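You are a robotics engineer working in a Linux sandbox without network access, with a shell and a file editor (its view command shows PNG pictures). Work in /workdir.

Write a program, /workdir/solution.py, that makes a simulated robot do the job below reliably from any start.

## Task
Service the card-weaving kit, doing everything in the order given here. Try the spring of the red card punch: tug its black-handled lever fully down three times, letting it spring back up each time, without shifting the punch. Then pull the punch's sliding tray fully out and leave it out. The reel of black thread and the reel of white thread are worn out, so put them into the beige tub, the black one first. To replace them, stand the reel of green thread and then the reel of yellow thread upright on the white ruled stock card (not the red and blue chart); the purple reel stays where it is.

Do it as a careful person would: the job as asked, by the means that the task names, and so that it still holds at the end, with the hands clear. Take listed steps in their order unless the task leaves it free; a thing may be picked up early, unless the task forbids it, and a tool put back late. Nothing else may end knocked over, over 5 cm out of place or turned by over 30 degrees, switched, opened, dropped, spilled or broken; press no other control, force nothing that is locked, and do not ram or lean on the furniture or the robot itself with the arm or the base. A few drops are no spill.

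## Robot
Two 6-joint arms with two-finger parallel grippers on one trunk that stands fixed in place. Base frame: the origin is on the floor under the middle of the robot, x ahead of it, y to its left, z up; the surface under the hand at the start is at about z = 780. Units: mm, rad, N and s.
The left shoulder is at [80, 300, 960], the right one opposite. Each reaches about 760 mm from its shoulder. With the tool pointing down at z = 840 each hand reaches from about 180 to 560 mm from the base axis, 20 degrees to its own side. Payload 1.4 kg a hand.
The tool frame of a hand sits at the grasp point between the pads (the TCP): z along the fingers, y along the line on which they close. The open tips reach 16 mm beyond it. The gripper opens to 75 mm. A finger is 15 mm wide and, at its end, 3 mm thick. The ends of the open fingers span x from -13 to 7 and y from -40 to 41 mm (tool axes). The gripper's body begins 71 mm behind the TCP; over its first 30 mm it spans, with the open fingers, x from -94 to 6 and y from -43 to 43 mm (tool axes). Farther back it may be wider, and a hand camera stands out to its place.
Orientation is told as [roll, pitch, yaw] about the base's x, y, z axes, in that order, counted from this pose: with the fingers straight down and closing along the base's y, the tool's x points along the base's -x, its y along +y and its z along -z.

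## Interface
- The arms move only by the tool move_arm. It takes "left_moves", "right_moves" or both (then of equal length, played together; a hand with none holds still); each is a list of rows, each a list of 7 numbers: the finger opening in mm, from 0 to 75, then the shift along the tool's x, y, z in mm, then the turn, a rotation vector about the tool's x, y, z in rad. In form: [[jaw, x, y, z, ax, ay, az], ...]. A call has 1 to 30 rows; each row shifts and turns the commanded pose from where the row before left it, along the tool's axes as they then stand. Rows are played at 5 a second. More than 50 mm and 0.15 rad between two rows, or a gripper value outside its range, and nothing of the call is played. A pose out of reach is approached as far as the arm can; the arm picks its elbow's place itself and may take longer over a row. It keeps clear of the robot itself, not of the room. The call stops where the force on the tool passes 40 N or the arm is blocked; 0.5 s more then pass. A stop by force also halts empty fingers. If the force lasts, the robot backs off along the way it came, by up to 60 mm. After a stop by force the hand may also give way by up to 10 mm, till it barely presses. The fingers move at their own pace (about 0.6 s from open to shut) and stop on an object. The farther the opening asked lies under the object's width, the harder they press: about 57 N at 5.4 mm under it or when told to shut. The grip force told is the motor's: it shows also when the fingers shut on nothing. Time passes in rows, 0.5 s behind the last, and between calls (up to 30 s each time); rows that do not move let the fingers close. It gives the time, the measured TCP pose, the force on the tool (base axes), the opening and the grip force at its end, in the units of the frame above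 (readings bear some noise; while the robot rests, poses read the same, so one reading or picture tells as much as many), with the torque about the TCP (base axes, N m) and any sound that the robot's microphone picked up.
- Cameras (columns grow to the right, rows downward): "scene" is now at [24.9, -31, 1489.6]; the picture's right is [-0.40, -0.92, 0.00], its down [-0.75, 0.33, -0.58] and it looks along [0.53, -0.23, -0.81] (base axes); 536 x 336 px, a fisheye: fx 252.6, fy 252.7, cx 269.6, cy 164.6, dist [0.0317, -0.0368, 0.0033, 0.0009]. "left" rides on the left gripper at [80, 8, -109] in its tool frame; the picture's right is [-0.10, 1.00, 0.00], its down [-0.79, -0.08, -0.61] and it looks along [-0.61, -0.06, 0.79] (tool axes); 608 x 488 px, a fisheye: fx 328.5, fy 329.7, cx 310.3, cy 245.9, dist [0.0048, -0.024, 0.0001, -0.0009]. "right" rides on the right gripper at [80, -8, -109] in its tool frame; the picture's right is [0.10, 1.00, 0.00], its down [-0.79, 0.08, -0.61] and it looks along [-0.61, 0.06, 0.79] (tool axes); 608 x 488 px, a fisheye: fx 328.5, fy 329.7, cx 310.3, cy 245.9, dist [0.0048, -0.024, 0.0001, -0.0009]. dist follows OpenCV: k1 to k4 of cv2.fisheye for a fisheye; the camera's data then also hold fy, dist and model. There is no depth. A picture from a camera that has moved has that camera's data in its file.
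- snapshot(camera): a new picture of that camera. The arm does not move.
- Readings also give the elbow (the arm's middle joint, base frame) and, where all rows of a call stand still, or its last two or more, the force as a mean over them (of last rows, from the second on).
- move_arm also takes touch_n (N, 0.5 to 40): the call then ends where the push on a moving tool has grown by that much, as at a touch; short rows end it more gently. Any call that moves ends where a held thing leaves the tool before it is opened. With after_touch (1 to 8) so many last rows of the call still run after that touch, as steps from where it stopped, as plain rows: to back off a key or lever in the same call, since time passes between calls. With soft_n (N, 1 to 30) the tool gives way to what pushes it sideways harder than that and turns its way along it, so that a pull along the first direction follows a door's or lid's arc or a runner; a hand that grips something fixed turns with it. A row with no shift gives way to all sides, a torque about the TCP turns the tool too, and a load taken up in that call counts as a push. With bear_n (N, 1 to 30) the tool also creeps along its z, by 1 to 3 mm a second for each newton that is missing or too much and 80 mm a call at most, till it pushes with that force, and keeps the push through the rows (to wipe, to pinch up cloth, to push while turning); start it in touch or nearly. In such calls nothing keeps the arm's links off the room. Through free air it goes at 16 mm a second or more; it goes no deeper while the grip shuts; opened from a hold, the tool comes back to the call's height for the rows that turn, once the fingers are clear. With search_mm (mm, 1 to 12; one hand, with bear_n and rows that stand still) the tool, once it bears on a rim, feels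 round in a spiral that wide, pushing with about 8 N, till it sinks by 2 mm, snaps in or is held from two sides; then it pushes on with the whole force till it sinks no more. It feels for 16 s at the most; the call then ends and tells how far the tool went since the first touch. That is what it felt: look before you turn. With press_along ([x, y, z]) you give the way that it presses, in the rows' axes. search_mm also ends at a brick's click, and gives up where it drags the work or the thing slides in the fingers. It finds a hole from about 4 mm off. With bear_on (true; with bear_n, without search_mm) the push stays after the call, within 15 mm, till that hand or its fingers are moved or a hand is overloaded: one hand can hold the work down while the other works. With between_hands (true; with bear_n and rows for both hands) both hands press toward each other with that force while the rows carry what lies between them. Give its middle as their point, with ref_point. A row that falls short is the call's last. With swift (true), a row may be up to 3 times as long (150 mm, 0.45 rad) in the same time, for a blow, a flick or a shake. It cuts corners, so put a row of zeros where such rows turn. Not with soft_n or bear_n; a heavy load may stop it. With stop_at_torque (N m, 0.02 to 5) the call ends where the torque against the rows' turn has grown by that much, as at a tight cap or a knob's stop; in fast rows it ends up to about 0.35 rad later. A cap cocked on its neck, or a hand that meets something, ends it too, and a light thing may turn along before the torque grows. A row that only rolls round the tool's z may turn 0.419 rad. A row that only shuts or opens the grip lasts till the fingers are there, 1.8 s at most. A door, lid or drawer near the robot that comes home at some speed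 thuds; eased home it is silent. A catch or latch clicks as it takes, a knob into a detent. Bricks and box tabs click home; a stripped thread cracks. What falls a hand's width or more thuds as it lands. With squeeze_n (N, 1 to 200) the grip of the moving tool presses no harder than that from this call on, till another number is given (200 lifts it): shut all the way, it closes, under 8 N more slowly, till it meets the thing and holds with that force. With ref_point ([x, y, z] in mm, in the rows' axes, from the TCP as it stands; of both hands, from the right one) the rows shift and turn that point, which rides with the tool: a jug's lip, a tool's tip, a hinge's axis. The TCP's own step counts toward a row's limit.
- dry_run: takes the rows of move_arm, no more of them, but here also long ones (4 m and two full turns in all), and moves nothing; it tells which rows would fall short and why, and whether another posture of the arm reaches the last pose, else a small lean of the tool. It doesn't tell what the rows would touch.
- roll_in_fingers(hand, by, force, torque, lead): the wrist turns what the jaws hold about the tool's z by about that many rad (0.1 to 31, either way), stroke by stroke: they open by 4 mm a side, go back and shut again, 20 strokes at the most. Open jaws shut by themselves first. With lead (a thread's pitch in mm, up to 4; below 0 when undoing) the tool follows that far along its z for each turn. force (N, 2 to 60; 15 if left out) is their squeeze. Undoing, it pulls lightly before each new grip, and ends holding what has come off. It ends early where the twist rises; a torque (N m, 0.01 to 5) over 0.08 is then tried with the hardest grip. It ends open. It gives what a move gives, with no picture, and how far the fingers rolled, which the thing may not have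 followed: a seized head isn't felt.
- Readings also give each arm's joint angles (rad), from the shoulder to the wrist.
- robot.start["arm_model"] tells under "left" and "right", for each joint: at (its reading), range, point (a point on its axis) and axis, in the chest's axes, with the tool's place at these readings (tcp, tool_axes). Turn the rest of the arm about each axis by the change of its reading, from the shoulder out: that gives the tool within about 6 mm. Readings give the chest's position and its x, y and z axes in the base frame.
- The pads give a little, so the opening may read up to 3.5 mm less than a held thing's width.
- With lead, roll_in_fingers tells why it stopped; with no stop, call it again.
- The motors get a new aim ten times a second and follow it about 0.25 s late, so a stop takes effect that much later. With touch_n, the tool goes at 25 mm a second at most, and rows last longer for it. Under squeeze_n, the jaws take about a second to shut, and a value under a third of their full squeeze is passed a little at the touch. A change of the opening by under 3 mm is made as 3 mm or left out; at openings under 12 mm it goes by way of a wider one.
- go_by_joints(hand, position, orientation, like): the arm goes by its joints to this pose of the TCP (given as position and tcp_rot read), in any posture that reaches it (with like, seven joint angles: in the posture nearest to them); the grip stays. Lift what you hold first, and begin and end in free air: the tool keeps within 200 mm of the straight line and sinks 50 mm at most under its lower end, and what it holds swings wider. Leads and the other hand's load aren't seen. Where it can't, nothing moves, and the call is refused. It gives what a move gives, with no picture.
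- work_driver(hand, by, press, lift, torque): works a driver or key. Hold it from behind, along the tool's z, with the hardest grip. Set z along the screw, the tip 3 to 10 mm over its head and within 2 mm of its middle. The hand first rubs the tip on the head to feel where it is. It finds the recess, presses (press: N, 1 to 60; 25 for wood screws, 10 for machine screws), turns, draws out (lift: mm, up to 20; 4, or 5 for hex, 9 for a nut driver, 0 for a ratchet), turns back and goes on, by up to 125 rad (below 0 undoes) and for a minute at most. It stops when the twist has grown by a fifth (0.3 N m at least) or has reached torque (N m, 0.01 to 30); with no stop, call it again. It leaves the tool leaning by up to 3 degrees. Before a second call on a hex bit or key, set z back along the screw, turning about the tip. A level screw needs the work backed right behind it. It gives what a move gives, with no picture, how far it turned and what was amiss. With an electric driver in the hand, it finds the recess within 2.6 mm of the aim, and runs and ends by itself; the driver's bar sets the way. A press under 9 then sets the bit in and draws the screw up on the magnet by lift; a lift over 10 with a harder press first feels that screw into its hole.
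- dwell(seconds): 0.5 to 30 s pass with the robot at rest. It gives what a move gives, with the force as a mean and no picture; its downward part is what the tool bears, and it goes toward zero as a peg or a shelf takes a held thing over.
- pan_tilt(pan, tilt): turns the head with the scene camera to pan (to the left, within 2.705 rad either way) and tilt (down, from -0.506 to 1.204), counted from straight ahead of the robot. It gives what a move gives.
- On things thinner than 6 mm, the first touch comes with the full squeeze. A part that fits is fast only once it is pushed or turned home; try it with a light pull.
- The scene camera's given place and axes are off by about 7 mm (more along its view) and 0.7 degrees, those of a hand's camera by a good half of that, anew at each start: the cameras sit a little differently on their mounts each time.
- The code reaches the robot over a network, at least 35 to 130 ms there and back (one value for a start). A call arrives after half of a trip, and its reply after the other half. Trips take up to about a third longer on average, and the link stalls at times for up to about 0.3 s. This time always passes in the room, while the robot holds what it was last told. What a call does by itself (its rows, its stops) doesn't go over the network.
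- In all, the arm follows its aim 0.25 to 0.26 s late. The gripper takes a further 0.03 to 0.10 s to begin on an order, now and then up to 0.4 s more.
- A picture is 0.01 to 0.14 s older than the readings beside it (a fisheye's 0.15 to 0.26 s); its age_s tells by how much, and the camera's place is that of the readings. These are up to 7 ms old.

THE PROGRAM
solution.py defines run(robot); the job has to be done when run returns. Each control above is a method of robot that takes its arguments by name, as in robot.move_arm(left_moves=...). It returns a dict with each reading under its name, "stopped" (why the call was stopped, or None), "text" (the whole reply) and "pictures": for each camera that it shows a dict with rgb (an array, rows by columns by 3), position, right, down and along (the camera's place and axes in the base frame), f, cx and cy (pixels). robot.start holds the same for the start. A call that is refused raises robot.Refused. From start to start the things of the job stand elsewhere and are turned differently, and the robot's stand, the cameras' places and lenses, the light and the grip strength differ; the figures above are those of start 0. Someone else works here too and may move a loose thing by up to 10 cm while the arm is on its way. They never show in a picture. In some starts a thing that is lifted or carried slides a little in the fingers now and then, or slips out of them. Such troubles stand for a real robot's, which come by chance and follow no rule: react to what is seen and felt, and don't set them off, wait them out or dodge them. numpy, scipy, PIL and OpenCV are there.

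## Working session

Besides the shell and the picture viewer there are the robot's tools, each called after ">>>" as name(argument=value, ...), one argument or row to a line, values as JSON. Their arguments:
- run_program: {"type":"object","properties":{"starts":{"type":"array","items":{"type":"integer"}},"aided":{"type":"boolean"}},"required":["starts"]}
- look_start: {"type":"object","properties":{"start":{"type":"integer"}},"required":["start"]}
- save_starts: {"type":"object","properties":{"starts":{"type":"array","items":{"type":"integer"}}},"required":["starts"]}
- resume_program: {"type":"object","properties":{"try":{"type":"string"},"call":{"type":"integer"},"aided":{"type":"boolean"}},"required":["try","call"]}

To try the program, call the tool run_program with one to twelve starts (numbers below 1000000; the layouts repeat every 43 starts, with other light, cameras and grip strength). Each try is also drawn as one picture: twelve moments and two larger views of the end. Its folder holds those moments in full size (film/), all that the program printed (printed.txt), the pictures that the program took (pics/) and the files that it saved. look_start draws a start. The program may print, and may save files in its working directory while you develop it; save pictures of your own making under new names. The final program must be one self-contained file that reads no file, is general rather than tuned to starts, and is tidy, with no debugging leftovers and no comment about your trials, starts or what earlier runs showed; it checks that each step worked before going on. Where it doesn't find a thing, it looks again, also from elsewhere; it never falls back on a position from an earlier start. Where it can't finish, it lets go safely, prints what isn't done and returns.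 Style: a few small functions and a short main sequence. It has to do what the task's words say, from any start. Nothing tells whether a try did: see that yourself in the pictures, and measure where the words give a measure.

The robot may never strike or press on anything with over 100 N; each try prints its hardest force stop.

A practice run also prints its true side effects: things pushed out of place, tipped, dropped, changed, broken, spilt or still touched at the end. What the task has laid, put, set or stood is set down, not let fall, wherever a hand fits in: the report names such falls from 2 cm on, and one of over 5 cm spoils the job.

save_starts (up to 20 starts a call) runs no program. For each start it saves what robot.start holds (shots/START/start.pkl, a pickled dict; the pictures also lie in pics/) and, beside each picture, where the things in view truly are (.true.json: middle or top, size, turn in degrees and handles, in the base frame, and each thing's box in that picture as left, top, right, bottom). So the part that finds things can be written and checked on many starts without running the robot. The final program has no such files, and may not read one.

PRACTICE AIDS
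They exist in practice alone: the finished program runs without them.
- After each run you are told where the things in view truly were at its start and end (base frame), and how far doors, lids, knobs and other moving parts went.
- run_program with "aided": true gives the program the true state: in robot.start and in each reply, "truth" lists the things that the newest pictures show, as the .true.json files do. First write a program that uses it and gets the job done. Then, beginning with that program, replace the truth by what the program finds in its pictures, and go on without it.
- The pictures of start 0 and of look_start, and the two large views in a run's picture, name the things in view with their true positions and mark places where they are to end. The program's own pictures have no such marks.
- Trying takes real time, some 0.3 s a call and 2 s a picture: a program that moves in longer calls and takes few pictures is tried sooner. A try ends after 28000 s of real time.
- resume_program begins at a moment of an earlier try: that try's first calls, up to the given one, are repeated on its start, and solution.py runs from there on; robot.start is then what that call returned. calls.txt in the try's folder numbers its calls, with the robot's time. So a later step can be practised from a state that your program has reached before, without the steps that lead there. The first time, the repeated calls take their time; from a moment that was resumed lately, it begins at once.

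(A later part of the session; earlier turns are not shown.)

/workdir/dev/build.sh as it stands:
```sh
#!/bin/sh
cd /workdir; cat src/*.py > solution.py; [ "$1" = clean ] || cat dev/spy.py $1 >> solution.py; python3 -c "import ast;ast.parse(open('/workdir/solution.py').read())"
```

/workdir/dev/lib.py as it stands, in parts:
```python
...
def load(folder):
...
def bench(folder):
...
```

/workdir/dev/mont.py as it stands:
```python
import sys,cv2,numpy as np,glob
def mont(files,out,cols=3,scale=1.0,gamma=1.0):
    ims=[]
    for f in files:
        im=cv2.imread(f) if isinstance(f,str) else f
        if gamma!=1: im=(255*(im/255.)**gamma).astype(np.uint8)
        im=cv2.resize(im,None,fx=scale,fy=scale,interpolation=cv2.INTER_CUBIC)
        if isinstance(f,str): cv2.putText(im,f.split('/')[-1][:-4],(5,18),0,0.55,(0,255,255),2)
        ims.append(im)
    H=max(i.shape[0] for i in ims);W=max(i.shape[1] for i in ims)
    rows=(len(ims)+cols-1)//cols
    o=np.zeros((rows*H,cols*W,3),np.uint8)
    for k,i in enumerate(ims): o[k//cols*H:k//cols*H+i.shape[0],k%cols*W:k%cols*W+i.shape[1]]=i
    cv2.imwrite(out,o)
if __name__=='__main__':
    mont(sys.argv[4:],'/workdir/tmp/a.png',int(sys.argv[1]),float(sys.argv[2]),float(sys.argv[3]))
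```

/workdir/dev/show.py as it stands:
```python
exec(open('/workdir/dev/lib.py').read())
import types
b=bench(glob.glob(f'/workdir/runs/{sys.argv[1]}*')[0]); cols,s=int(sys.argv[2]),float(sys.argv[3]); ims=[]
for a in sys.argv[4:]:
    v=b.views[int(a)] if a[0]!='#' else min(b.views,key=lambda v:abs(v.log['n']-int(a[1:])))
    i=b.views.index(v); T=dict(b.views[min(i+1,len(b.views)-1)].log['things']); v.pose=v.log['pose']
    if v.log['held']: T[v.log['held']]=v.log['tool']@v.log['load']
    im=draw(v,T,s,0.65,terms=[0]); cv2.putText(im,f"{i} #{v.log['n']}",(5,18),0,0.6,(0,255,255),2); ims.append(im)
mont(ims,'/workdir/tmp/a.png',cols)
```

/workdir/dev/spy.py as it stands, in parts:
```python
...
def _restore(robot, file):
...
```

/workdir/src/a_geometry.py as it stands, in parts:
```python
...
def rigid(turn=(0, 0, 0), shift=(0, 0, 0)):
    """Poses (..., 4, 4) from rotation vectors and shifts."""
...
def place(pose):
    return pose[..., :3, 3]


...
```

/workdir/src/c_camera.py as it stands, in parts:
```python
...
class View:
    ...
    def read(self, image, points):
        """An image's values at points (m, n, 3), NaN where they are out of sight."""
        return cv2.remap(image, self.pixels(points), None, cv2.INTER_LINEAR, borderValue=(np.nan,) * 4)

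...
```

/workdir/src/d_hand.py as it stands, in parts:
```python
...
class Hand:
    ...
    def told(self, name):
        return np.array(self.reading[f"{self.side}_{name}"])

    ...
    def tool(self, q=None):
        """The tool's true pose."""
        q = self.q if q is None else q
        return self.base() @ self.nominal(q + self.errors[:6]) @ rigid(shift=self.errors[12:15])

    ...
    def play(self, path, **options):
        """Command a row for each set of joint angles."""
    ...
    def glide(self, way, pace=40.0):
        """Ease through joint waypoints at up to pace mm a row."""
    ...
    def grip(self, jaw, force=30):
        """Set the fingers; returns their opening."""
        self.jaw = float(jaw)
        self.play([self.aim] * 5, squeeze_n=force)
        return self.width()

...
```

```bash
cd /workdir && cat > tmp/t.py <<'E'
exec(open('/workdir/dev/lib.py').read())
np.set_printoptions(precision=3)
for f,a,c in (('021_start2',60,95),('021_start5',60,72)):
    b=bench('/workdir/runs/'+f); h=b.H['left']
    print(f,h.limits.T, h.points, h.axes)
    for p in b.raw['plays']:
        if a<=p['n']<=c: print(p['n'],p['where'][-20:],'q',p['q'],'lag',np.round(1000*(p['aim']-p['q'])),p['F'])
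E
python3 tmp/t.py; grep -h "" runs/021_start2/calls.txt | sed -n 84,92p | cut -c1-300
```

```text
021_start2 [[-2.523 -1.476  0.45  -1.476  0.095 -1.999]
 [ 2.959  1.999  2.994  1.476  3.047  1.999]] [[  60.1  299.9  919.1]
 [  80.1  299.9  960. ]
 [ 198.5  300.4 1196. ]
 [ 440.8  301.3 1126. ]
 [ 480.9  301.4 1052.3]
 [ 441.7  301.  1016.7]] [[ 0.     0.    -1.   ]
 [-0.004  1.     0.   ]
 [-0.004  1.     0.   ]
 [-0.004  1.     0.   ]
 [ 1.     0.004  0.008]
 [-0.008  0.007  1.   ]]
60 ever>approach>travel q [0.41  0.667 0.983 0.588 1.92  0.248] lag [ 11.  -1.  11. -11.  13.   6.] [1.1 0.3 1. ]
61 _lever>approach>grip q [0.412 0.668 0.981 0.586 1.925 0.251] lag [ 9. -2. 13. -9.  8.  3.] [-3.   1.4 -0.5]
62 lever>approach>steer q [0.424 0.668 0.991 0.578 1.93  0.255] lag [  8.  -4.  16. -10.  10.   2.] [0. 1. 1.]
65 g_lever>follow>steer q [0.424 0.733 0.93  0.572 1.936 0.25 ] lag [ 0.  7. -1. -3.  1.  1.] [-5.1  2.9 -0.6]
66 g_lever>follow>steer q [0.407 0.827 0.819 0.583 1.92  0.246] lag [-2.  3.  5. -0. -0. -4.] [-9.9  4.3 -3.1]
67 g_lever>follow>steer q [0.389 0.916 0.702 0.607 1.911 0.234] lag [-2.  1. 14. -1. -1. -4.] [-13.3   6.   -4. ]
68 pring>tug_lever>grip q [0.387 0.92  0.696 0.613 1.916 0.232] lag [-0. -3. 20. -7. -6. -2.] [ 2.8 -1.2  1.6]
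69 pring>tug_lever>haul q [0.394 0.902 0.742 0.588 1.911 0.239] lag [  4.  25.  56. 121. -32.  17.] [ 6.7 -3.6  7.4]
70 pring>tug_lever>haul q [0.396 0.88  0.812 0.578 1.899 0.253] lag [  3.  76.  34. 168. -39.  18.] [ 5.9 -3.1 10.8]
71 pring>tug_lever>haul q [0.396 0.895 0.808 0.613 1.892 0.265] lag [  0. 114.  58. 123. -49.  20.] [-6.3  2.8 13.7]
72 pring>tug_lever>haul q [0.393 0.927 0.812 0.667 1.869 0.286] lag [ -3. 126.  54. 104. -40.  10.] [-7.   2.9 14.6]
73 pring>tug_lever>haul q [0.389 0.965 0.773 0.717 1.852 0.295] lag [ -6. 120.  66. 108. -30.   8.] [-2.2 -0.5 17.4]
74 pring>tug_lever>haul q [0.389 0.965 0.824 0.682 1.845 0.298] lag [ -8. 150.  91.  71. -18.   4.] [-5.8 -0.4 22.9]
75 pring>tug_lever>haul q [0.389 0.963 0.831 0.681 1.845 0.298] lag [ -9. 160.  87.  85. -17.   3.] [-4.8 -0.1 24.1]
76 try_spring>tug_lever q [0.414 0.726 1.229 0.188 1.948 0.234] lag [  3.  19.  41.  34. -18.  18.] [ 3.6 -2.2  6. ]
77 pring>tug_lever>grip q [0.412 0.719 1.216 0.147 1.967 0.209] lag [  5.  26.  54.  75. -37.  43.] [ 1.5 -0.8  0.2]
78 ring>tug_lever>steer q [0.464 0.579 1.653 0.035 1.974 0.29 ] lag [  -9.   17. -168.  282.  -58.   27.] [ 7.1 -2.4 -0.9]
79 ever>approach>travel q [0.454 0.536 1.342 0.248 1.995 0.241] lag [ -29.  136. -359.  335.  -59.   16.] [ 5.5 -3.2 -0.9]
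80 _lever>approach>grip q [0.454 0.536 1.342 0.248 1.995 0.241] lag [ -29.  136. -359.  335.  -59.   16.] [ 1.  -0.2 -1.6]
81 lever>approach>steer q [0.422 0.539 1.169 0.503 1.939 0.262] lag [ -28.  270. -544.  414.  -62.   12.] [-2.8  0.4 -1.1]
82 lever>approach>steer q [0.422 0.63  1.075 0.531 1.937 0.262] lag [ -27.  312. -636.  466.  -64.    7.] [-10.9   5.   -3.3]
83 lever>approach>steer q [0.422 0.639 1.054 0.553 1.93  0.258] lag [ -26.  345. -706.  496.  -58.    7.] [-3.5  1.3 -0.7]
84 lever>approach>steer q [0.424 0.644 1.038 0.55  1.932 0.257] lag [ -27.  374. -761.  528.  -54.    7.] [ 3.1 -0.4  1.8]
87 g_lever>follow>steer q [0.415 0.688 1.031 0.525 1.932 0.25 ] lag [ -27.  424. -873.  579.  -60.    6.] [-2.3  0.9 -0.5]
88 g_lever>follow>steer q [0.408 0.688 1.042 0.506 1.929 0.248] lag [ -25.  477. -996.  648.  -63.    6.] [ 4.4 -2.1  1.2]
89 g_lever>follow>steer q [0.41  0.67  1.091 0.49  1.922 0.244] lag [  -24.   548. -1168.   734.   -59.    11.] [11.3 -4.8  2.3]
90 g_lever>follow>steer q [0.412 0.614 1.176 0.442 1.922 0.246] lag [  -24.   674. -1425.   867.   -55.    13.] [11.5 -5.3  2.8]
91 g_lever>follow>steer q [0.412 0.553 1.316 0.372 1.923 0.25 ] lag [  -22.   862. -1822.  1071.   -51.    12.] [ 6.4 -2.5  2.2]
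92 g_lever>follow>steer q [0.415 0.415 1.627 0.19  1.925 0.25 ] lag [  -22.  1187. -2531.  1457.   -50.    11.] [ 7.2 -2.5  1.6]
93 g_lever>follow>steer q [ 0.421  0.162  2.272 -0.201  1.93   0.253] lag [  -28.  1766. -3884.  2233.   -54.     6.] [ 0.1 -0.7 -0.3]
95 g_lever>follow>steer q [ 0.422  0.593  3.06  -1.433  1.939  0.253] lag [  -46.  1993. -6112.  4248.   -76.    -6.] [-0.9  0.2  0.5]
021_start5 [[-2.523 -1.476  0.45  -1.476  0.095 -1.999]
 [ 2.959  1.999  2.994  1.476  3.047  1.999]] [[  59.9  299.9  919.1]
 [  79.9  299.8  960. ]
 [ 198.7  299.3 1195.8]
 [ 440.9  298.2 1125.4]
 [ 480.4  298.  1051.4]
 [ 440.9  298.4 1016.1]] [[ 0.     0.    -1.   ]
 [ 0.004  1.     0.   ]
 [ 0.004  1.     0.   ]
 [ 0.004  1.     0.   ]
 [ 1.    -0.004  0.   ]
 [-0.    -0.005  1.   ]]
60 ever>approach>travel q [0.478 0.71  0.995 0.517 1.932 0.236] lag [  5.   9.   3. -24.   9.   5.] [-7.4  4.6 -3.1]
61 _lever>approach>grip q [0.478 0.712 0.995 0.513 1.932 0.239] lag [  5.   7.   3. -20.   9.   2.] [-4.5  2.2 -1. ]
62 lever>approach>steer q [0.485 0.719 0.995 0.496 1.939 0.241] lag [  5.   7.   7. -24.  10.   1.] [-4.8  3.6 -1.3]
65 g_lever>follow>steer q [0.48  0.789 0.935 0.48  1.939 0.236] lag [ -2.  17. -19.  -3.   1.  -2.] [-8.2  4.7 -2.5]
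66 g_lever>follow>steer q [0.452 0.89  0.784 0.511 1.918 0.223] lag [ -1.  15. -11.  10.   1.  -2.] [-10.5   4.6  -2.4]
67 g_lever>follow>steer q [0.443 1.012 0.599 0.59  1.913 0.218] lag [-3.  1. 20. -9. -4. -5.] [-1.2  0.5 -0.1]
68 pring>tug_lever>grip q [0.44  1.016 0.606 0.588 1.915 0.216] lag [-0. -3. 13. -7. -6. -3.] [-5.9  2.9  0.8]
69 pring>tug_lever>haul q [0.447 0.983 0.684 0.539 1.911 0.218] lag [  3.  22.  44. 135. -38.  24.] [ 8.3 -5.4  5.5]
70 pring>tug_lever>haul q [0.447 0.969 0.724 0.527 1.908 0.229] lag [  5.  54.  53. 170. -55.  33.] [ 7.8 -3.6  9.5]
84 134.8 s move_arm
85 135.8 s dwell
86 135.9 s snapshot
87 137.8 s move_arm
88 139.0 s move_arm
89 140.2 s move_arm
90 141.5 s move_arm
91 142.9 s move_arm
92 144.7 s move_arm
```

```bash
cd /workdir && cat > tmp/t.py <<'E'
exec(open('/workdir/dev/lib.py').read())
np.set_printoptions(precision=3)
for f in ('021_start2','020_start0','021_start1','021_start3'):
    b=bench('/workdir/runs/'+f); 
    print(f); k=0
    for p in b.raw['plays']:
        if 'tug' in p['where'] and 'approach' not in p['where'] and 'follow' not in p['where'] and k<12:
            k+=1; h=b.H[p['side']]; T=h.tool(p['q']); A=h.tool(p['aim']); x,_,z=place(np.linalg.inv(b.things['lever'])@T@rigid(shift=-3*X)); L=b.things['punch'][:3,:3]
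            print(p['n'],p['where'][-6:],'q',p['q'][1:4],'lag',np.round(1000*(p['aim']-p['q'])),'F',np.round(p['F']@L,1),'Ty',np.round((p['T']@L)[1],2),'ang %.1f r %.0f tilt %.0f'%(np.degrees(np.arctan2(-z,-x)),np.hypot(x,z),np.degrees(np.arctan2(-T[2,0],-T[2,2]))),np.round(place(A-T)@L))
E
python3 tmp/t.py; sed -n 76,88p runs/021_start2/log.txt | cut -c1-250
```

```text
021_start2
68 r>grip q [0.92  0.696 0.613] lag [-0. -3. 20. -7. -6. -2.] F [ 2.8 -1.2  1.6] Ty 0.26 ang -0.8 r 176 tilt 51 [-2. -0. -5.]
69 r>haul q [0.902 0.742 0.588] lag [  4.  25.  56. 121. -32.  17.] F [ 6.7 -3.6  7.4] Ty -0.23 ang 0.9 r 177 tilt 51 [-34.   5. -52.]
70 r>haul q [0.88  0.812 0.578] lag [  3.  76.  34. 168. -39.  18.] F [ 5.9 -3.1 10.8] Ty -0.35 ang 6.1 r 176 tilt 49 [-44.   8. -76.]
71 r>haul q [0.895 0.808 0.613] lag [  0. 114.  58. 123. -49.  20.] F [-6.3  2.8 13.7] Ty -0.29 ang 10.6 r 175 tilt 46 [-45.   9. -98.]
72 r>haul q [0.927 0.812 0.667] lag [ -3. 126.  54. 104. -40.  10.] F [-7.   2.9 14.6] Ty -0.31 ang 20.4 r 174 tilt 41 [-45.  12. -98.]
73 r>haul q [0.965 0.773 0.717] lag [ -6. 120.  66. 108. -30.   8.] F [-2.2 -0.5 17.4] Ty -0.18 ang 25.1 r 174 tilt 38 [-49.  17. -95.]
74 r>haul q [0.965 0.824 0.682] lag [ -8. 150.  91.  71. -18.   4.] F [-5.8 -0.4 22.9] Ty 0.21 ang 30.1 r 173 tilt 37 [ -54.   23. -115.]
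75 r>haul q [0.963 0.831 0.681] lag [ -9. 160.  87.  85. -17.   3.] F [-4.8 -0.1 24.1] Ty 0.29 ang 30.6 r 174 tilt 37 [ -58.   25. -119.]
76 _lever q [0.726 1.229 0.188] lag [  3.  19.  41.  34. -18.  18.] F [ 3.6 -2.2  6. ] Ty 0.46 ang 12.0 r 175 tilt 56 [-16.   1. -33.]
77 r>grip q [0.719 1.216 0.147] lag [  5.  26.  54.  75. -37.  43.] F [ 1.5 -0.8  0.2] Ty -0.1 ang 5.7 r 175 tilt 60 [-26.  -1. -50.]
78 >steer q [0.579 1.653 0.035] lag [  -9.   17. -168.  282.  -58.   27.] F [ 7.1 -2.4 -0.9] Ty -0.08 ang 34.8 r 230 tilt 50 [-9. -2. 15.]
020_start0
70 r>grip q [0.876 0.766 0.724] lag [-2.  1. 12. -6. -2. -1.] F [ 1.2 -1.1  1.6] Ty 0.2 ang 0.2 r 174 tilt 48 [-0.  1. -4.]
71 r>haul q [0.876 0.768 0.728] lag [  6.  35.  49. 122. -32.  27.] F [ 5.1 -1.   6.7] Ty -0.41 ang 1.1 r 175 tilt 47 [-34.   7. -52.]
72 r>haul q [0.883 0.768 0.752] lag [  3.  81.  59. 134. -59.  37.] F [-3.1  3.2  8.7] Ty -0.6 ang 3.9 r 175 tilt 46 [-42.   8. -81.]
73 r>haul q [0.916 0.74  0.824] lag [  0. 110.  74.  86. -61.  29.] F [-5.7  2.3 14.4] Ty -0.58 ang 10.6 r 173 tilt 41 [-40.   9. -94.]
74 r>haul q [0.963 0.703 0.897] lag [ -6. 111.  74.  85. -47.  21.] F [-8.2  2.5 13.6] Ty -0.58 ang 18.7 r 172 tilt 36 [-41.  15. -90.]
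75 r>haul q [1.002 0.649 0.949] lag [-14. 119.  69.  87. -41.  20.] F [-9.3  2.6 14.8] Ty -0.61 ang 21.7 r 172 tilt 34 [-40.  21. -91.]
76 r>haul q [1.005 0.731 0.904] lag [-17. 155.  76.  46. -16.  14.] F [-3.5 -1.6 24.4] Ty 0.17 ang 30.5 r 171 tilt 32 [ -40.   27. -107.]
77 r>haul q [1.005 0.728 0.906] lag [-17. 158.  77.  55. -14.  13.] F [-5.9  0.5 24.4] Ty -0.21 ang 30.2 r 171 tilt 32 [ -43.   29. -109.]
78 _lever q [0.705 1.257 0.326] lag [  3.  13.  38.  34. -24.  25.] F [ 6.  -3.5  6.9] Ty 0.49 ang 13.7 r 172 tilt 53 [-16.   2. -27.]
79 r>grip q [0.702 1.288 0.335] lag [  3.  16.   7.  25. -13.  10.] F [0.7 0.4 2.1] Ty -0.13 ang 18.5 r 174 tilt 51 [ -8.  -0. -15.]
80 >steer q [0.602 1.408 0.424] lag [  4. -27.  17.   8.  -0.   5.] F [ 4.4 -2.6 -0.3] Ty -0.0 ang 23.9 r 218 tilt 45 [-5.  0.  7.]
91 r>grip q [0.878 0.754 0.73 ] lag [ -1.  -2.  16. -14.  -5.  -6.] F [ 2.2 -1.1  2.9] Ty 0.3 ang -0.7 r 176 tilt 48 [ 0.  0. -3.]
021_start1
68 r>grip q [0.419 1.515 0.405] lag [-3.  2.  1. -8. -6. -1.] F [-4.1 -0.4 -0.5] Ty -0.1 ang -1.5 r 177 tilt 48 [ 1.  0. -0.]
69 r>haul q [0.426 1.506 0.424] lag [  2.  47.  38. 136. -21.  17.] F [-3.6  1.5  6.1] Ty -0.45 ang -0.4 r 177 tilt 47 [-38.   3. -54.]
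70 r>haul q [0.435 1.497 0.45 ] lag [  1.  87.  47. 132. -34.  21.] F [-7.4  1.9 10.8] Ty -0.61 ang 1.4 r 176 tilt 46 [-43.   3. -73.]
71 r>haul q [0.49  1.484 0.567] lag [ -0.  99.  53.  41. -23.  13.] F [-8.4  2.1 16.1] Ty -0.53 ang 15.4 r 174 tilt 37 [-31.   3. -67.]
72 r>haul q [0.553 1.435 0.649] lag [ -3.  95.  69.  76. -17.  11.] F [-3.1  0.9 16.8] Ty -0.47 ang 22.8 r 173 tilt 31 [-46.   8. -68.]
73 r>haul q [0.59  1.415 0.677] lag [ -2. 113.  49.  51. -12.  10.] F [-8.5  1.6 16.9] Ty -0.64 ang 27.3 r 172 tilt 29 [-37.   7. -68.]
74 r>haul q [0.585 1.431 0.66 ] lag [ -1. 128.  77.  -3.  -6.  11.] F [-4.3  0.8 23.5] Ty 0.07 ang 27.8 r 172 tilt 29 [-36.   7. -80.]
75 _lever q [0.335 1.843 0.089] lag [ 2. 25. 26. 30. -7. 15.] F [ 2.  -0.7  6.6] Ty 0.44 ang 13.6 r 174 tilt 53 [-14.   1. -27.]
76 r>grip q [0.347 1.857 0.105] lag [ 2. 13. 12. 14. -4.  8.] F [0.2 0.  2.3] Ty -0.08 ang 18.7 r 174 tilt 50 [ -7.  -0. -13.]
77 >steer q [0.209 1.967 0.206] lag [  5. -10.   0.  19.  10.  10.] F [ 5.3 -1.1  0.6] Ty -0.05 ang 21.7 r 221 tilt 46 [-4. -0.  2.]
86 r>grip q [0.421 1.517 0.401] lag [-2.  3. -1. -4.  3.  0.] F [-3.1  0.8 -0.7] Ty -0.14 ang -1.3 r 176 tilt 48 [ 1.  1. -0.]
87 r>haul q [0.424 1.513 0.415] lag [  4.  46.  36. 143. -18.  18.] F [-0.7  0.6  6.4] Ty -0.42 ang -0.4 r 176 tilt 48 [-39.   3. -53.]
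021_start3
68 r>grip q [0.552 1.323 0.503] lag [-4.  7. -2. -7. -1. -1.] F [-6.9  3.3 -1.4] Ty -0.46 ang -0.5 r 175 tilt 48 [ 2.  1. -2.]
69 r>haul q [0.564 1.299 0.538] lag [  7.  46.  41. 119. -35.  29.] F [ 1.7 -0.3  8. ] Ty -0.43 ang 0.5 r 175 tilt 47 [-36.   5. -52.]
70 r>haul q [0.574 1.285 0.571] lag [  4.  86.  54. 125. -58.  35.] F [-1.8  1.2 11.5] Ty -0.6 ang 2.4 r 175 tilt 45 [-44.   6. -76.]
71 r>haul q [0.625 1.271 0.672] lag [ -0. 105.  53.  57. -45.  17.] F [-9.5  5.5 14.1] Ty -0.63 ang 15.1 r 173 tilt 37 [-34.   7. -74.]
72 r>haul q [0.672 1.229 0.742] lag [ -3. 111.  56.  88. -35.  16.] F [-3.8  0.7 16.2] Ty -0.53 ang 21.0 r 173 tilt 33 [-44.  14. -75.]
73 r>haul q [0.717 1.183 0.794] lag [ -7. 113.  58.  48. -23.  16.] F [-8.9  3.3 17.2] Ty -0.63 ang 25.0 r 172 tilt 30 [-36.  14. -74.]
74 r>haul q [0.728 1.218 0.763] lag [ -8. 147.  75.   5. -11.  16.] F [-10.7   3.9  22.3] Ty -0.59 ang 30.0 r 171 tilt 29 [-37.  18. -92.]
75 r>haul q [0.728 1.22  0.761] lag [ -9. 154.  75.  17.  -8.  16.] F [-7.4  1.4 25.6] Ty -0.15 ang 30.2 r 171 tilt 29 [-41.  21. -95.]
76 _lever q [0.464 1.656 0.187] lag [  5.  21.  32.  30. -15.  31.] F [ 3.9 -0.8  7.5] Ty 0.4 ang 13.8 r 172 tilt 53 [-15.   1. -27.]
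77 r>grip q [0.48  1.679 0.202] lag [  4.   5.   9.  15. -10.   8.] F [ 3.9 -1.8  1.3] Ty -0.08 ang 20.9 r 172 tilt 50 [-6. -1. -8.]
78 >steer q [0.347 1.777 0.3  ] lag [  1. -16.   9.  12.   1.   4.] F [ 4.5 -1.8 -0.2] Ty -0.02 ang 21.3 r 221 tilt 47 [-4.  2.  3.]
87 r>grip q [0.546 1.323 0.503] lag [-2. 12. -5. -4. -2.  1.] F [-2.1 -0.4  0.6] Ty 0.12 ang -1.4 r 177 tilt 48 [ 2. -0. -4.]
#67 103s try_spring>tug_lever>follow>steer l n4 [681.2 105.  977.6] y17 t51 l-0 F[-13.3   6.   -4. ] w64.1 g0.0
#68 106s try_spring>tug_lever>grip l n5 [681.5 107.2 976.8] y17 t51 l0 F[ 2.8 -1.2  1.6] w33.6 g43.0
#69 108s try_spring>tug_lever>haul l n8 [677.9 102.8 973. ] y17 t51 l-0 F[ 6.7 -3.6  7.4] w33.6 g43.1
#70 110s try_spring>tug_lever>haul l n6 [669.5 105.4 959.9] y17 t49 l-0 F[ 5.9 -3.1 10.8] w33.8 g42.7
#71 112s try_spring>tug_lever>haul l n6 [663.5 106.1 947.7] y18 t46 l-0 F[-6.3  2.8 13.7] w33.8 g43.4
#72 113s try_spring>tug_lever>haul l n5 [651.5 108.1 920.5] y18 t41 l-0 F[-7.   2.9 14.6] w33.8 g43.2
#73 115s try_spring>tug_lever>haul l n4 [646.7 107.3 906.9] y18 t38 l-0 F[-2.2 -0.5 17.4] w33.8 g44.1
#74 116s try_spring>tug_lever>haul l n5 [643.2 106.3 892.3] y18 t37 l-0 F[-5.8 -0.4 22.9] w33.8 g43.0
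#75 117s try_spring>tug_lever>haul l n3 [642.1 106.7 891.1] y18 t37 l-0 F[-4.8 -0.1 24.1] w33.8 g43.3
#76 122s try_spring>tug_lever l n18 [660.4 103.3 943.5] y18 t56 l-1 F[ 3.6 -2.2  6. ] w33.8 g43.3
#77 123s try_spring>tug_lever>grip l n5 [671.  107.7 960.2] y18 t60 l-0 F[ 1.5 -0.8  0.2] w63.8 g0.0
#78 126s try_spring>tug_lever>steer l n8 [585.3 110.  883. ] y20 t50 l1 F[ 7.1 -2.4 -0.9] w63.8 g0.2
== state 78
```

```bash
cd /workdir && cat > tmp/x.py <<'E'

def _run(robot):
    np.set_printoptions(precision=3)
    d = pickle.load(open('/workdir/runs/021_start2/bench.pkl','rb'))
    b = _restore(robot, '/workdir/runs/021_start2/bench.pkl'); h = _S['hands']['left']
    P = {p['n']: p for p in d['plays']}
    h.aim = P[75]['aim']; h.jaw = 0.0
    def say(t):
        print(t, h.q, np.round(1000*(h.aim-h.q+h.slack))); print(h.reading['text'][:700].replace('\n',' | '))
    h.glide([P[76]['aim']], pace=12); say(76)
    h.grip(64); say(77)
    h.reading = robot.dwell(seconds=1); say('dwell')
    h.glide([P[78]['aim']], pace=12); say(78)
    print(h.reading.keys())
E
dev/build.sh tmp/x.py; ls runs/021_start2
```

```text
bench.pkl
calls.txt
film
film.png
log.txt
pics
printed.txt
solution.py
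state59.pkl
state78.pkl
```

>>> resume_program(
  try="021_start2",
  call=75,
  aided=true,
)

```text
start 2: the program ran to its end; ended at 128 s after 4 calls; force stops 0; side effects: none; picture: runs/022_start2/film.png
truly, at the start (base frame, mm): card punch lever middle [717.0, 110.0, 932.0], turned to -0.0 degrees (shut 0.0, open 36.0); card punch tray middle [709.0, 110.0, 801.0], slid to 0.0 (shut 0.0, open 120.0); thread spool middle [640.0, -104.0, 805.0], turned -90.0 degrees; waste tub middle [646.0, -348.0, 828.0], turned -30.0 degrees; thread spool middle [640.0, -136.0, 805.0], turned -90.0 degrees; thread spool middle [614.0, -18.0, 801.0], turned 39.0 degrees; pasteboard stock card middle [472.0, -129.0, 780.0], turned -173.0 degrees; thread spool middle [517.0, -258.0, 801.0], turned 79.0 degrees; thread spool middle [530.0, -420.0, 801.0], turned -90.0 degrees; ink pad middle [520.0, 500.0, 788.0], turned -90.0 degrees; sponge middle [650.0, 350.0, 796.0]; bead dish middle [640.0, -120.0, 796.0], turned -90.0 degrees; rubber stamp middle [680.0, 520.0, 819.0], turned -90.0 degrees; card punch middle [680.0, 110.0, 827.0], turned -90.0 degrees; threading chart middle [783.0, -230.0, 780.0], its own corners [[727.0, -140.0, 780.0], [721.0, -315.0, 780.0], [839.0, -320.0, 780.0], [845.0, -144.0, 780.0]], 100% lying open; green card blank middle [790.0, 425.0, 780.0], turned -95.0 degrees
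truly, at the end (base frame, mm): card punch lever middle [717.0, 110.0, 932.0], turned to -0.0 degrees (shut 0.0, open 36.0); card punch tray middle [709.0, 110.0, 801.0], slid to -0.0 (shut 0.0, open 120.0); thread spool middle [640.0, -104.0, 805.0], turned -90.0 degrees; waste tub middle [646.0, -348.0, 828.0], turned -30.0 degrees; thread spool middle [640.0, -136.0, 805.0], turned -90.0 degrees; thread spool middle [614.0, -18.0, 801.0], turned 39.0 degrees; pasteboard stock card middle [472.0, -129.0, 780.0], turned -173.0 degrees; thread spool middle [517.0, -258.0, 801.0], turned 79.0 degrees; card punch middle [680.0, 110.0, 827.0], turned -90.0 degrees; card punch ram middle [779.0, 110.0, 839.0], slid to -0.0 (shut 0.0, open 10.0); bead dish middle [640.0, -120.0, 796.0], turned -90.0 degrees; sponge middle [650.0, 350.0, 796.0]; thread spool middle [530.0, -420.0, 801.0], turned -90.0 degrees; lace bobbin bag middle [829.0, -83.0, 789.0], turned -90.0 degrees; pliers middle [892.0, 303.0, 788.0], turned 10.0 degrees; green card blank middle [790.0, 425.0, 780.0], turned -95.0 degrees
truly, parts that move: card punch lever turns from 0 (shut) to 36 (open) degrees: -0 at the start, -0 to 29.3 on the way, -0 at the end; card punch tray slides from 0 (shut) to 120 (open) mm: 0 at the start, 0 to 0 on the way, -0 at the end; card punch ram slides from 0 (shut) to 10 (open) mm: -0 at the start, -0 to 8 on the way, -0 at the end; bead box lid turns from 0 (shut) to 170 (open) degrees: -0 at the start, -0 to -0 on the way, -0 at the end
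0, 1157.9] | left hand out of reach, approached as far as the arm can: row 1 (row 1: the arm can't take that pose from this posture; short by 0.0 mm and 0.14 rad) | right_position: [276.8, -397.7, 985.0] | right_tcp_rot: [0.005, -0.038, -0.49] | right_wrist_force: [0.9, 0.0, 0.9] | right_mean force: [0.96, -0.5, 0.43] | right_torque: [-0.02, 0.03, -0.01] | right_gripper_width: 74.9
dwell [0.412 0.721 1.213 0.161 1.965 0.209] [  7.  24.  57.  61. -35.  43.]
clock: 125.3 | left_position: [653.6, 101.9, 974.6] | left_tcp_rot: [0.016, -1.091, 0.019] | left_wrist_force: [-3.0, 1.1, -0.9] | left_mean force: [-2.7, 1.53, -0.98] | left_torque: [0.06, -0.06, -0.01] | left_gripper_width: 63.8 | left_grip_force: 0.1 | left_joint angles: [0.41, 0.721, 0.0, 1.213, 0.161, 1.965, 0.209] | left_elbow: [237.9, 222.0, 1157.9] | right_position: [276.8, -397.7, 985.0] | right_tcp_rot: [0.005, -0.038, -0.49] | right_wrist_force: [1.2, 0.1, 0.2] | right_mean force: [1.14, -0.55, 0.01] | right_torque: [0.0, -0.02, 0.03] | right_gripper_width: 74.9 | right_grip_force: 0.0 | right_joint angles: [-0.436, 0.002, 0.0, 1.798, 1.304, 1.567, 0.056] | right_elbow: [77.9, -309.0, 1224.0] | chest position: [-0.0, 
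78 [0.464 0.579 1.651 0.04  1.972 0.293] [ -11.   17. -166.  277.  -56.   24.]
clock: 127.5 | left_position: [571.2, 102.9, 896.3] | left_tcp_rot: [0.035, -0.936, -0.002] | left_wrist_force: [7.0, -1.7, -2.8] | left_torque: [-0.01, -0.07, -0.06] | left_gripper_width: 63.8 | left_grip_force: 0.1 | left_joint angles: [0.466, 0.579, 0.0, 1.651, 0.04, 1.972, 0.293] | left_elbow: [207.1, 225.9, 1181.1] | right_position: [276.7, -397.7, 985.0] | right_tcp_rot: [0.005, -0.038, -0.49] | right_wrist_force: [1.0, -0.9, 0.7] | right_torque: [-0.02, 0.02, -0.03] | right_gripper_width: 74.9 | right_grip_force: 0.1 | right_joint angles: [-0.436, 0.002, 0.0, 1.798, 1.304, 1.567, 0.056] | right_elbow: [77.9, -309.0, 1224.0] | left joints allow a turn about the tool's z of: [2.443, -1.745] | chest position: [-0.0, 0.0, 9
dict_keys(['stopped', 'text', 'clock', 'left_position', 'left_tcp_rot', 'left_wrist_force', 'left_torque', 'left_gripper_width', 'left_grip_force', 'left_joint angles', 'left_elbow', 'right_position', 'right_tcp_rot', 'right_wrist_force', 'right_torque', 'right_gripper_width', 'right_grip_force', 'right_joint angles', 'right_elbow', "left joints allow a turn about the tool's z of", 'chest position', 'chest axes', 'head pan, tilt', 'truth', 'pictures'])
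calls 103 pictures 0 cpu 0
```

```bash
cd /workdir && cat runs/022_start2/printed.txt | cut -c1-900 | head -6; python3 - <<'E'
import pickle
d=pickle.load(open('/workdir/shots/2/start.pkl','rb'))
print(d['arm_model']['left']['range'], d['arm_model']['left']['at'])
E
```

```text
76 [0.412 0.728 1.222 0.199 1.946 0.234] [  3.  17.  48.  23. -16.  18.]
clock: 121.9 | left_position: [645.9, 99.4, 960.0] | left_tcp_rot: [0.0, -1.038, 0.026] | left_wrist_force: [8.2, -3.6, 6.2] | left_torque: [0.21, 0.49, 0.03] | left_gripper_width: 33.8 | left_grip_force: 43.8 | left_joint angles: [0.414, 0.728, 0.0, 1.222, 0.199, 1.946, 0.234] | left_elbow: [239.1, 220.9, 1157.0] | right_position: [276.8, -397.7, 985.0] | right_tcp_rot: [0.005, -0.038, -0.49] | right_wrist_force: [0.6, 0.3, 0.4] | right_torque: [0.02, 0.03, 0.03] | right_gripper_width: 74.9 | right_grip_force: 0.0 | right_joint angles: [-0.436, 0.002, 0.0, 1.798, 1.304, 1.567, 0.056] | right_elbow: [77.9, -309.0, 1224.0] | left joints allow a turn about the tool's z of: [2.269, -1.745] | chest position: [-0.1, -0.0, 960.0] | ch
77 [0.412 0.721 1.213 0.161 1.965 0.209] [  7.  24.  57.  61. -35.  43.]
clock: 123.8 | left_position: [653.6, 101.9, 974.6] | left_tcp_rot: [0.016, -1.091, 0.019] | left_wrist_force: [-2.5, 0.5, -1.0] | left_mean force: [-3.38, 1.75, -0.9] | left_torque: [0.04, -0.12, -0.03] | left_gripper_width: 63.8 | left_grip_force: 0.2 | left_joint angles: [0.41, 0.721, 0.0, 1.213, 0.161, 1.965, 0.209] | left_elbow: [237.9, 222.0, 1157.9] | left hand out of reach, approached as far as the arm can: row 1 (row 1: the arm can't take that pose from this posture; short by 0.0 mm and 0.14 rad) | right_position: [276.8, -397.7, 985.0] | right_tcp_rot: [0.005, -0.038, -0.49] | right_wrist_force: [0.9, 0.0, 0.9] | right_mean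 force: [0.96, -0.5, 0.43] | right_torque: [-0.02, 0.03, -0.01] | right_gripper_width: 74.9
dwell [0.412 0.721 1.213 0.161 1.965 0.209] [  7.  24.  57.  61. -35.  43.]
clock: 125.3 | left_position: [653.6, 101.9, 974.6] | left_tcp_rot: [0.016, -1.091, 0.019] | left_wrist_force: [-3.0, 1.1, -0.9] | left_mean force: [-2.7, 1.53, -0.98] | left_torque: [0.06, -0.06, -0.01] | left_gripper_width: 63.8 | left_grip_force: 0.1 | left_joint angles: [0.41, 0.721, 0.0, 1.213, 0.161, 1.965, 0.209] | left_elbow: [237.9, 222.0, 1157.9] | right_position: [276.8, -397.7, 985.0] | right_tcp_rot: [0.005, -0.038, -0.49] | right_wrist_force: [1.2, 0.1, 0.2] | right_mean force: [1.14, -0.55, 0.01] | right_torque: [0.0, -0.02, 0.03] | right_gripper_width: 74.9 | right_grip_force: 0.0 | right_joint angles: [-0.436, 0.002, 0.0, 1.798, 1.304, 1.567, 0.056] | right_elbow: [77.9, -309.0, 1224.0] | chest position: [-0.0, 
[[-2.58309, 3.01942], [-1.53589, 2.05949], [0.0, 0.0], [0.03491, 3.05433], [-1.53589, 1.53589], [0.03491, 3.10669], [-2.05949, 2.05949]] [-0.00367, 0.46496, 0.0, 1.627, 1.04179, 1.56347, -0.00576]
```

```bash
cd /workdir && cat > tmp/x.py <<'E'

def _run(robot):
    np.set_printoptions(precision=3)
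    d = pickle.load(open('/workdir/runs/021_start2/bench.pkl','rb'))
    b = _restore(robot, '/workdir/runs/021_start2/bench.pkl'); h = _S['hands']['left']
    P = {p['n']: p for p in d['plays']}
    h.aim = P[75]['aim']; h.jaw = 0.0
    def say(t):
        print(t, h.q, np.round(1000*(h.aim-h.q+h.slack)), h.told('wrist_force'), [x for x in h.reading['text'].split('\n') if 'reach' in x or 'stop' in x])
    def dry(jaw):
        print('dry', jaw, robot.dry_run(left_moves=[[jaw,0,0,0,0,0,0]])['text'][:300])
    dry(0); dry(64)
    h.glide([P[76]['aim']], pace=12); say(76)
    dry(0); dry(64)
    h.play([h.aim]*3); say('still')
    h.jaw=40.; h.play([h.aim]*3); say('40')
    h.grip(64); say(77)
    dry(64)
    h.play([h.aim]*3); say('still')
    h.play([h.aim+[0,0,0.002,0,0,0]]*3); say('tiny')
    h.play([h.aim+[0,-0.01,0.01,0,0,0]]*3); say('tiny')
E
dev/build.sh tmp/x.py
```

```text
(no output)
```

>>> resume_program(
  try="021_start2",
  call=75,
)

```text
start 2: the program ran to its end; ended at 130 s after 12 calls; force stops 0; side effects: none; picture: runs/023_start2/film.png
truly, at the start (base frame, mm): card punch lever middle [717.0, 110.0, 932.0], turned to -0.0 degrees (shut 0.0, open 36.0); card punch tray middle [709.0, 110.0, 801.0], slid to 0.0 (shut 0.0, open 120.0); thread spool middle [640.0, -104.0, 805.0], turned -90.0 degrees; waste tub middle [646.0, -348.0, 828.0], turned -30.0 degrees; thread spool middle [640.0, -136.0, 805.0], turned -90.0 degrees; thread spool middle [614.0, -18.0, 801.0], turned 39.0 degrees; pasteboard stock card middle [472.0, -129.0, 780.0], turned -173.0 degrees; thread spool middle [517.0, -258.0, 801.0], turned 79.0 degrees; thread spool middle [530.0, -420.0, 801.0], turned -90.0 degrees; ink pad middle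 [520.0, 500.0, 788.0], turned -90.0 degrees; sponge middle [650.0, 350.0, 796.0]; bead dish middle [640.0, -120.0, 796.0], turned -90.0 degrees; rubber stamp middle [680.0, 520.0, 819.0], turned -90.0 degrees; card punch middle [680.0, 110.0, 827.0], turned -90.0 degrees; threading chart middle [783.0, -230.0, 780.0], its own corners [[727.0, -140.0, 780.0], [721.0, -315.0, 780.0], [839.0, -320.0, 780.0], [845.0, -144.0, 780.0]], 100% lying open; green card blank middle [790.0, 425.0, 780.0], turned -95.0 degrees
truly, at the end (base frame, mm): card punch lever middle [717.0, 110.0, 932.0], turned to -0.0 degrees (shut 0.0, open 36.0); card punch tray middle [709.0, 110.0, 801.0], slid to -0.0 (shut 0.0, open 120.0); thread spool middle [640.0, -104.0, 805.0], turned -90.0 degrees; waste tub middle [646.0, -348.0, 828.0], turned -30.0 degrees; thread spool middle [640.0, -136.0, 805.0], turned -90.0 degrees; thread spool middle [614.0, -18.0, 801.0], turned 39.0 degrees; pasteboard stock card middle [472.0, -129.0, 780.0], turned -173.0 degrees; thread spool middle [517.0, -258.0, 801.0], turned 79.0 degrees; card punch middle [680.0, 110.0, 827.0], turned -90.0 degrees; card punch ram middle [779.0, 110.0, 839.0], slid to -0.0 (shut 0.0, open 10.0); bead dish middle [640.0, -120.0, 796.0], turned -90.0 degrees; sponge middle [650.0, 350.0, 796.0]; lace bobbin bag middle [829.0, -83.0, 789.0], turned -90.0 degrees; thread spool middle [530.0, -420.0, 801.0], turned -90.0 degrees; pliers middle [892.0, 303.0, 788.0], turned 10.0 degrees; green card blank middle [790.0, 425.0, 780.0], turned -95.0 degrees
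truly, parts that move: card punch lever turns from 0 (shut) to 36 (open) degrees: -0 at the start, -0 to 29.3 on the way, -0 at the end; card punch tray slides from 0 (shut) to 120 (open) mm: 0 at the start, 0 to 0 on the way, -0 at the end; card punch ram slides from 0 (shut) to 10 (open) mm: 8 at the start, -0 to 8 on the way, -0 at the end
dry 0 every row is in reach
dry 64 every row is in reach
76 [0.412 0.726 1.227 0.19  1.946 0.232] [  3.  19.  43.  32. -16.  20.] [ 4.6 -1.9  6.3] []
dry 0 every row is in reach
dry 64 every row is in reach
still [0.412 0.726 1.227 0.188 1.948 0.232] [  3.  19.  43.  34. -18.  20.] [ 3.4 -1.2  6.2] []
40 [0.412 0.721 1.216 0.152 1.965 0.209] [  5.  24.  54.  70. -35.  43.] [-1.8  0.9  0.1] ["left hand out of reach, approached as far as the arm can: row 1 (row 1: the arm can't take that pose from this posture; short by 0.0 mm and 0.14 rad)"]
77 [0.412 0.721 1.216 0.155 1.965 0.209] [  5.  24.  54.  67. -35.  43.] [ 0.   1.  -0.6] []
dry 64 every row is in reach
still [0.412 0.721 1.216 0.155 1.965 0.209] [  5.  24.  54.  67. -35.  43.] [-0.9  0.7  0.4] []
tiny [ 0.427  0.71   1.456 -0.04   1.976  0.222] [ -12.   35. -184.  262.  -46.   30.] [ 5.5 -2.8 -1.8] []
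tiny [ 0.427  0.702  1.464 -0.04   1.976  0.222] [ -12.   33. -182.  262.  -46.   30.] [ 5.9 -2.7 -0.1] []
calls 111 pictures 0 cpu 0
```

```bash
cd /workdir && sed -n 144,152p runs/021_start1/log.txt | cut -c1-200; sed -n 183,206p runs/021_start1/log.txt | cut -c1-200; python3 dev/show.py 021_start1 2 1.2 '#124' '#140' '#150' '#156'
```

```text
#125 205s pull_tray>approach>steer l n3 [526.8 211.3 863.3] y10 t50 l-0 F[-0.7  1.   2.1] w53.9 g0.1
#127 picture 23 left pull_tray>approach>refresh>look>view
   view 20 ties 2 0.5s
   update tray True
   fit black v1 n1 [536.5  -7.5 805.5] yaw0 up1.00 s0.30 moved [ 2.1 -3.5  0. ] 0.1s
   fit black v1 n4225 [499.9  51.8 801.5] yaw0 up1.00 s0.46 moved [-34.5  55.8  -4. ] 0.0s
#128 208s pull_tray>follow>steer l n4 [527.9 211.6 843.9] y10 t48 l0 F[-3.7  2.9  1.7] w53.9 g0.0
#129 210s pull_tray>follow>steer l n4 [541.7 209.1 834.7] y10 t49 l-0 F[-4.2  0.4  0.9] w53.9 g0.0
#130 211s pull_tray>follow>steer l n4 [547.9 210.  817.6] y10 t49 l0 F[-4.1 -0.3  1.1] w53.9 g0.0
#155 255s move_reel>pick>approach>grip r n5 [535.5  -8.5 879.5] y59 t35 l-0 F[-5.5 -1.7  0.3] w45.9 g0.1
#156 256s move_reel>pick>approach>steer r n3 [531.2 -14.  861.7] y59 t34 l1 F[-6.8 -1.9 -3.3] w45.9 g0.1
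#157 258s move_reel>pick>approach>steer r n4 [535.1 -11.1 877.9] y59 t35 l-0 F[-0.5  0.3 -1.8] w45.9 g0.0
#159 picture 26 right move_reel>pick>approach>refresh>look>view
   view 23 ties 4 0.6s
   fit black v1 n1 [536.3  -4.9 805.5] yaw0 up1.00 s0.62 moved [ 1.5 -0.2  0. ] 0.2s
   fit black v1 n4225 [536.1  -4.9 805.5] yaw0 up1.00 s0.62 moved [ 1.3 -0.2  0. ] 0.0s
   fit card v1 n1 [392.9  -5.1 780. ] yaw89 up1.00 s0.78 moved [-2.5  3.7  0. ] 0.0s
   fit white v1 n1 [535.8 -39.3 805.5] yaw0 up1.00 s0.32 moved [ 2.  -3.3  0. ] 0.0s
   fit white v1 n4225 [534.9  -6.2 805.5] yaw0 up1.00 s0.71 moved [ 1.  29.8  0. ] 0.0s
   fit green v1 n1 [336.7 -10.2 801.5] yaw0 up1.00 s0.79 moved [-1.5 -1.   0. ] 0.0s
   plan_pick ['black', 'tub'] right [536.3 -11.7 876.7] y59 t35 l0 .. [536.3 -11.7 824.7] y59 t35 l0 .. [536.3 -11.7 824.7] y59 t35 l0 3.7s
#160 265s move_reel>pick>approach>travel r n3 [536.9  -7.1 884.2] y59 t36 l-1 F[-8.7 -4.1 -0.5] w45.9 g0.1
#161 266s move_reel>pick>approach>grip r n5 [538.7 -10.  884.3] y59 t36 l-1 F[-4.  -1.2  0.5] w45.9 g0.1
#162 268s move_reel>pick>approach>steer r n3 [532.8 -13.4 866.2] y59 t34 l2 F[-9.1 -3.7 -0.8] w45.9 g0.0
#163 269s move_reel>pick>approach>steer r n3 [536.6 -10.2 877.9] y59 t35 l-0 F[-5.7 -1.8 -1.2] w45.9 g0.1
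#165 picture 27 right move_reel>pick>approach>refresh>look>view
   view 24 ties 4 0.5s
   fit black v1 n1 [536.2  -5.6 805.5] yaw0 up1.00 s0.00 moved [-0.1 -0.7  0. ] 0.1s
   fit black v1 n4225 [536.2  -5.6 805.5] yaw0 up1.00 s0.00 moved [-0.1 -0.7  0. ] 0.0s
   fit dish v1 n1 [535.6 -20.8 780. ] yaw0 up1.00 s0.83 moved [0.7 0.  0. ] 0.0s
   fit card v1 n1 [393.7  -5.8 780. ] yaw89 up1.00 s0.79 moved [ 0.8 -0.7  0. ] 0.0s
   fit white v1 n1 [534.6  -6.5 805.5] yaw0 up1.00 s0.72 moved [-0.2 -0.3  0. ] 0.1s
   fit green v1 n1 [337.7 -10.5 801.5] yaw0 up1.00 s0.79 moved [ 1.1 -0.3  0. ] 0.0s
```

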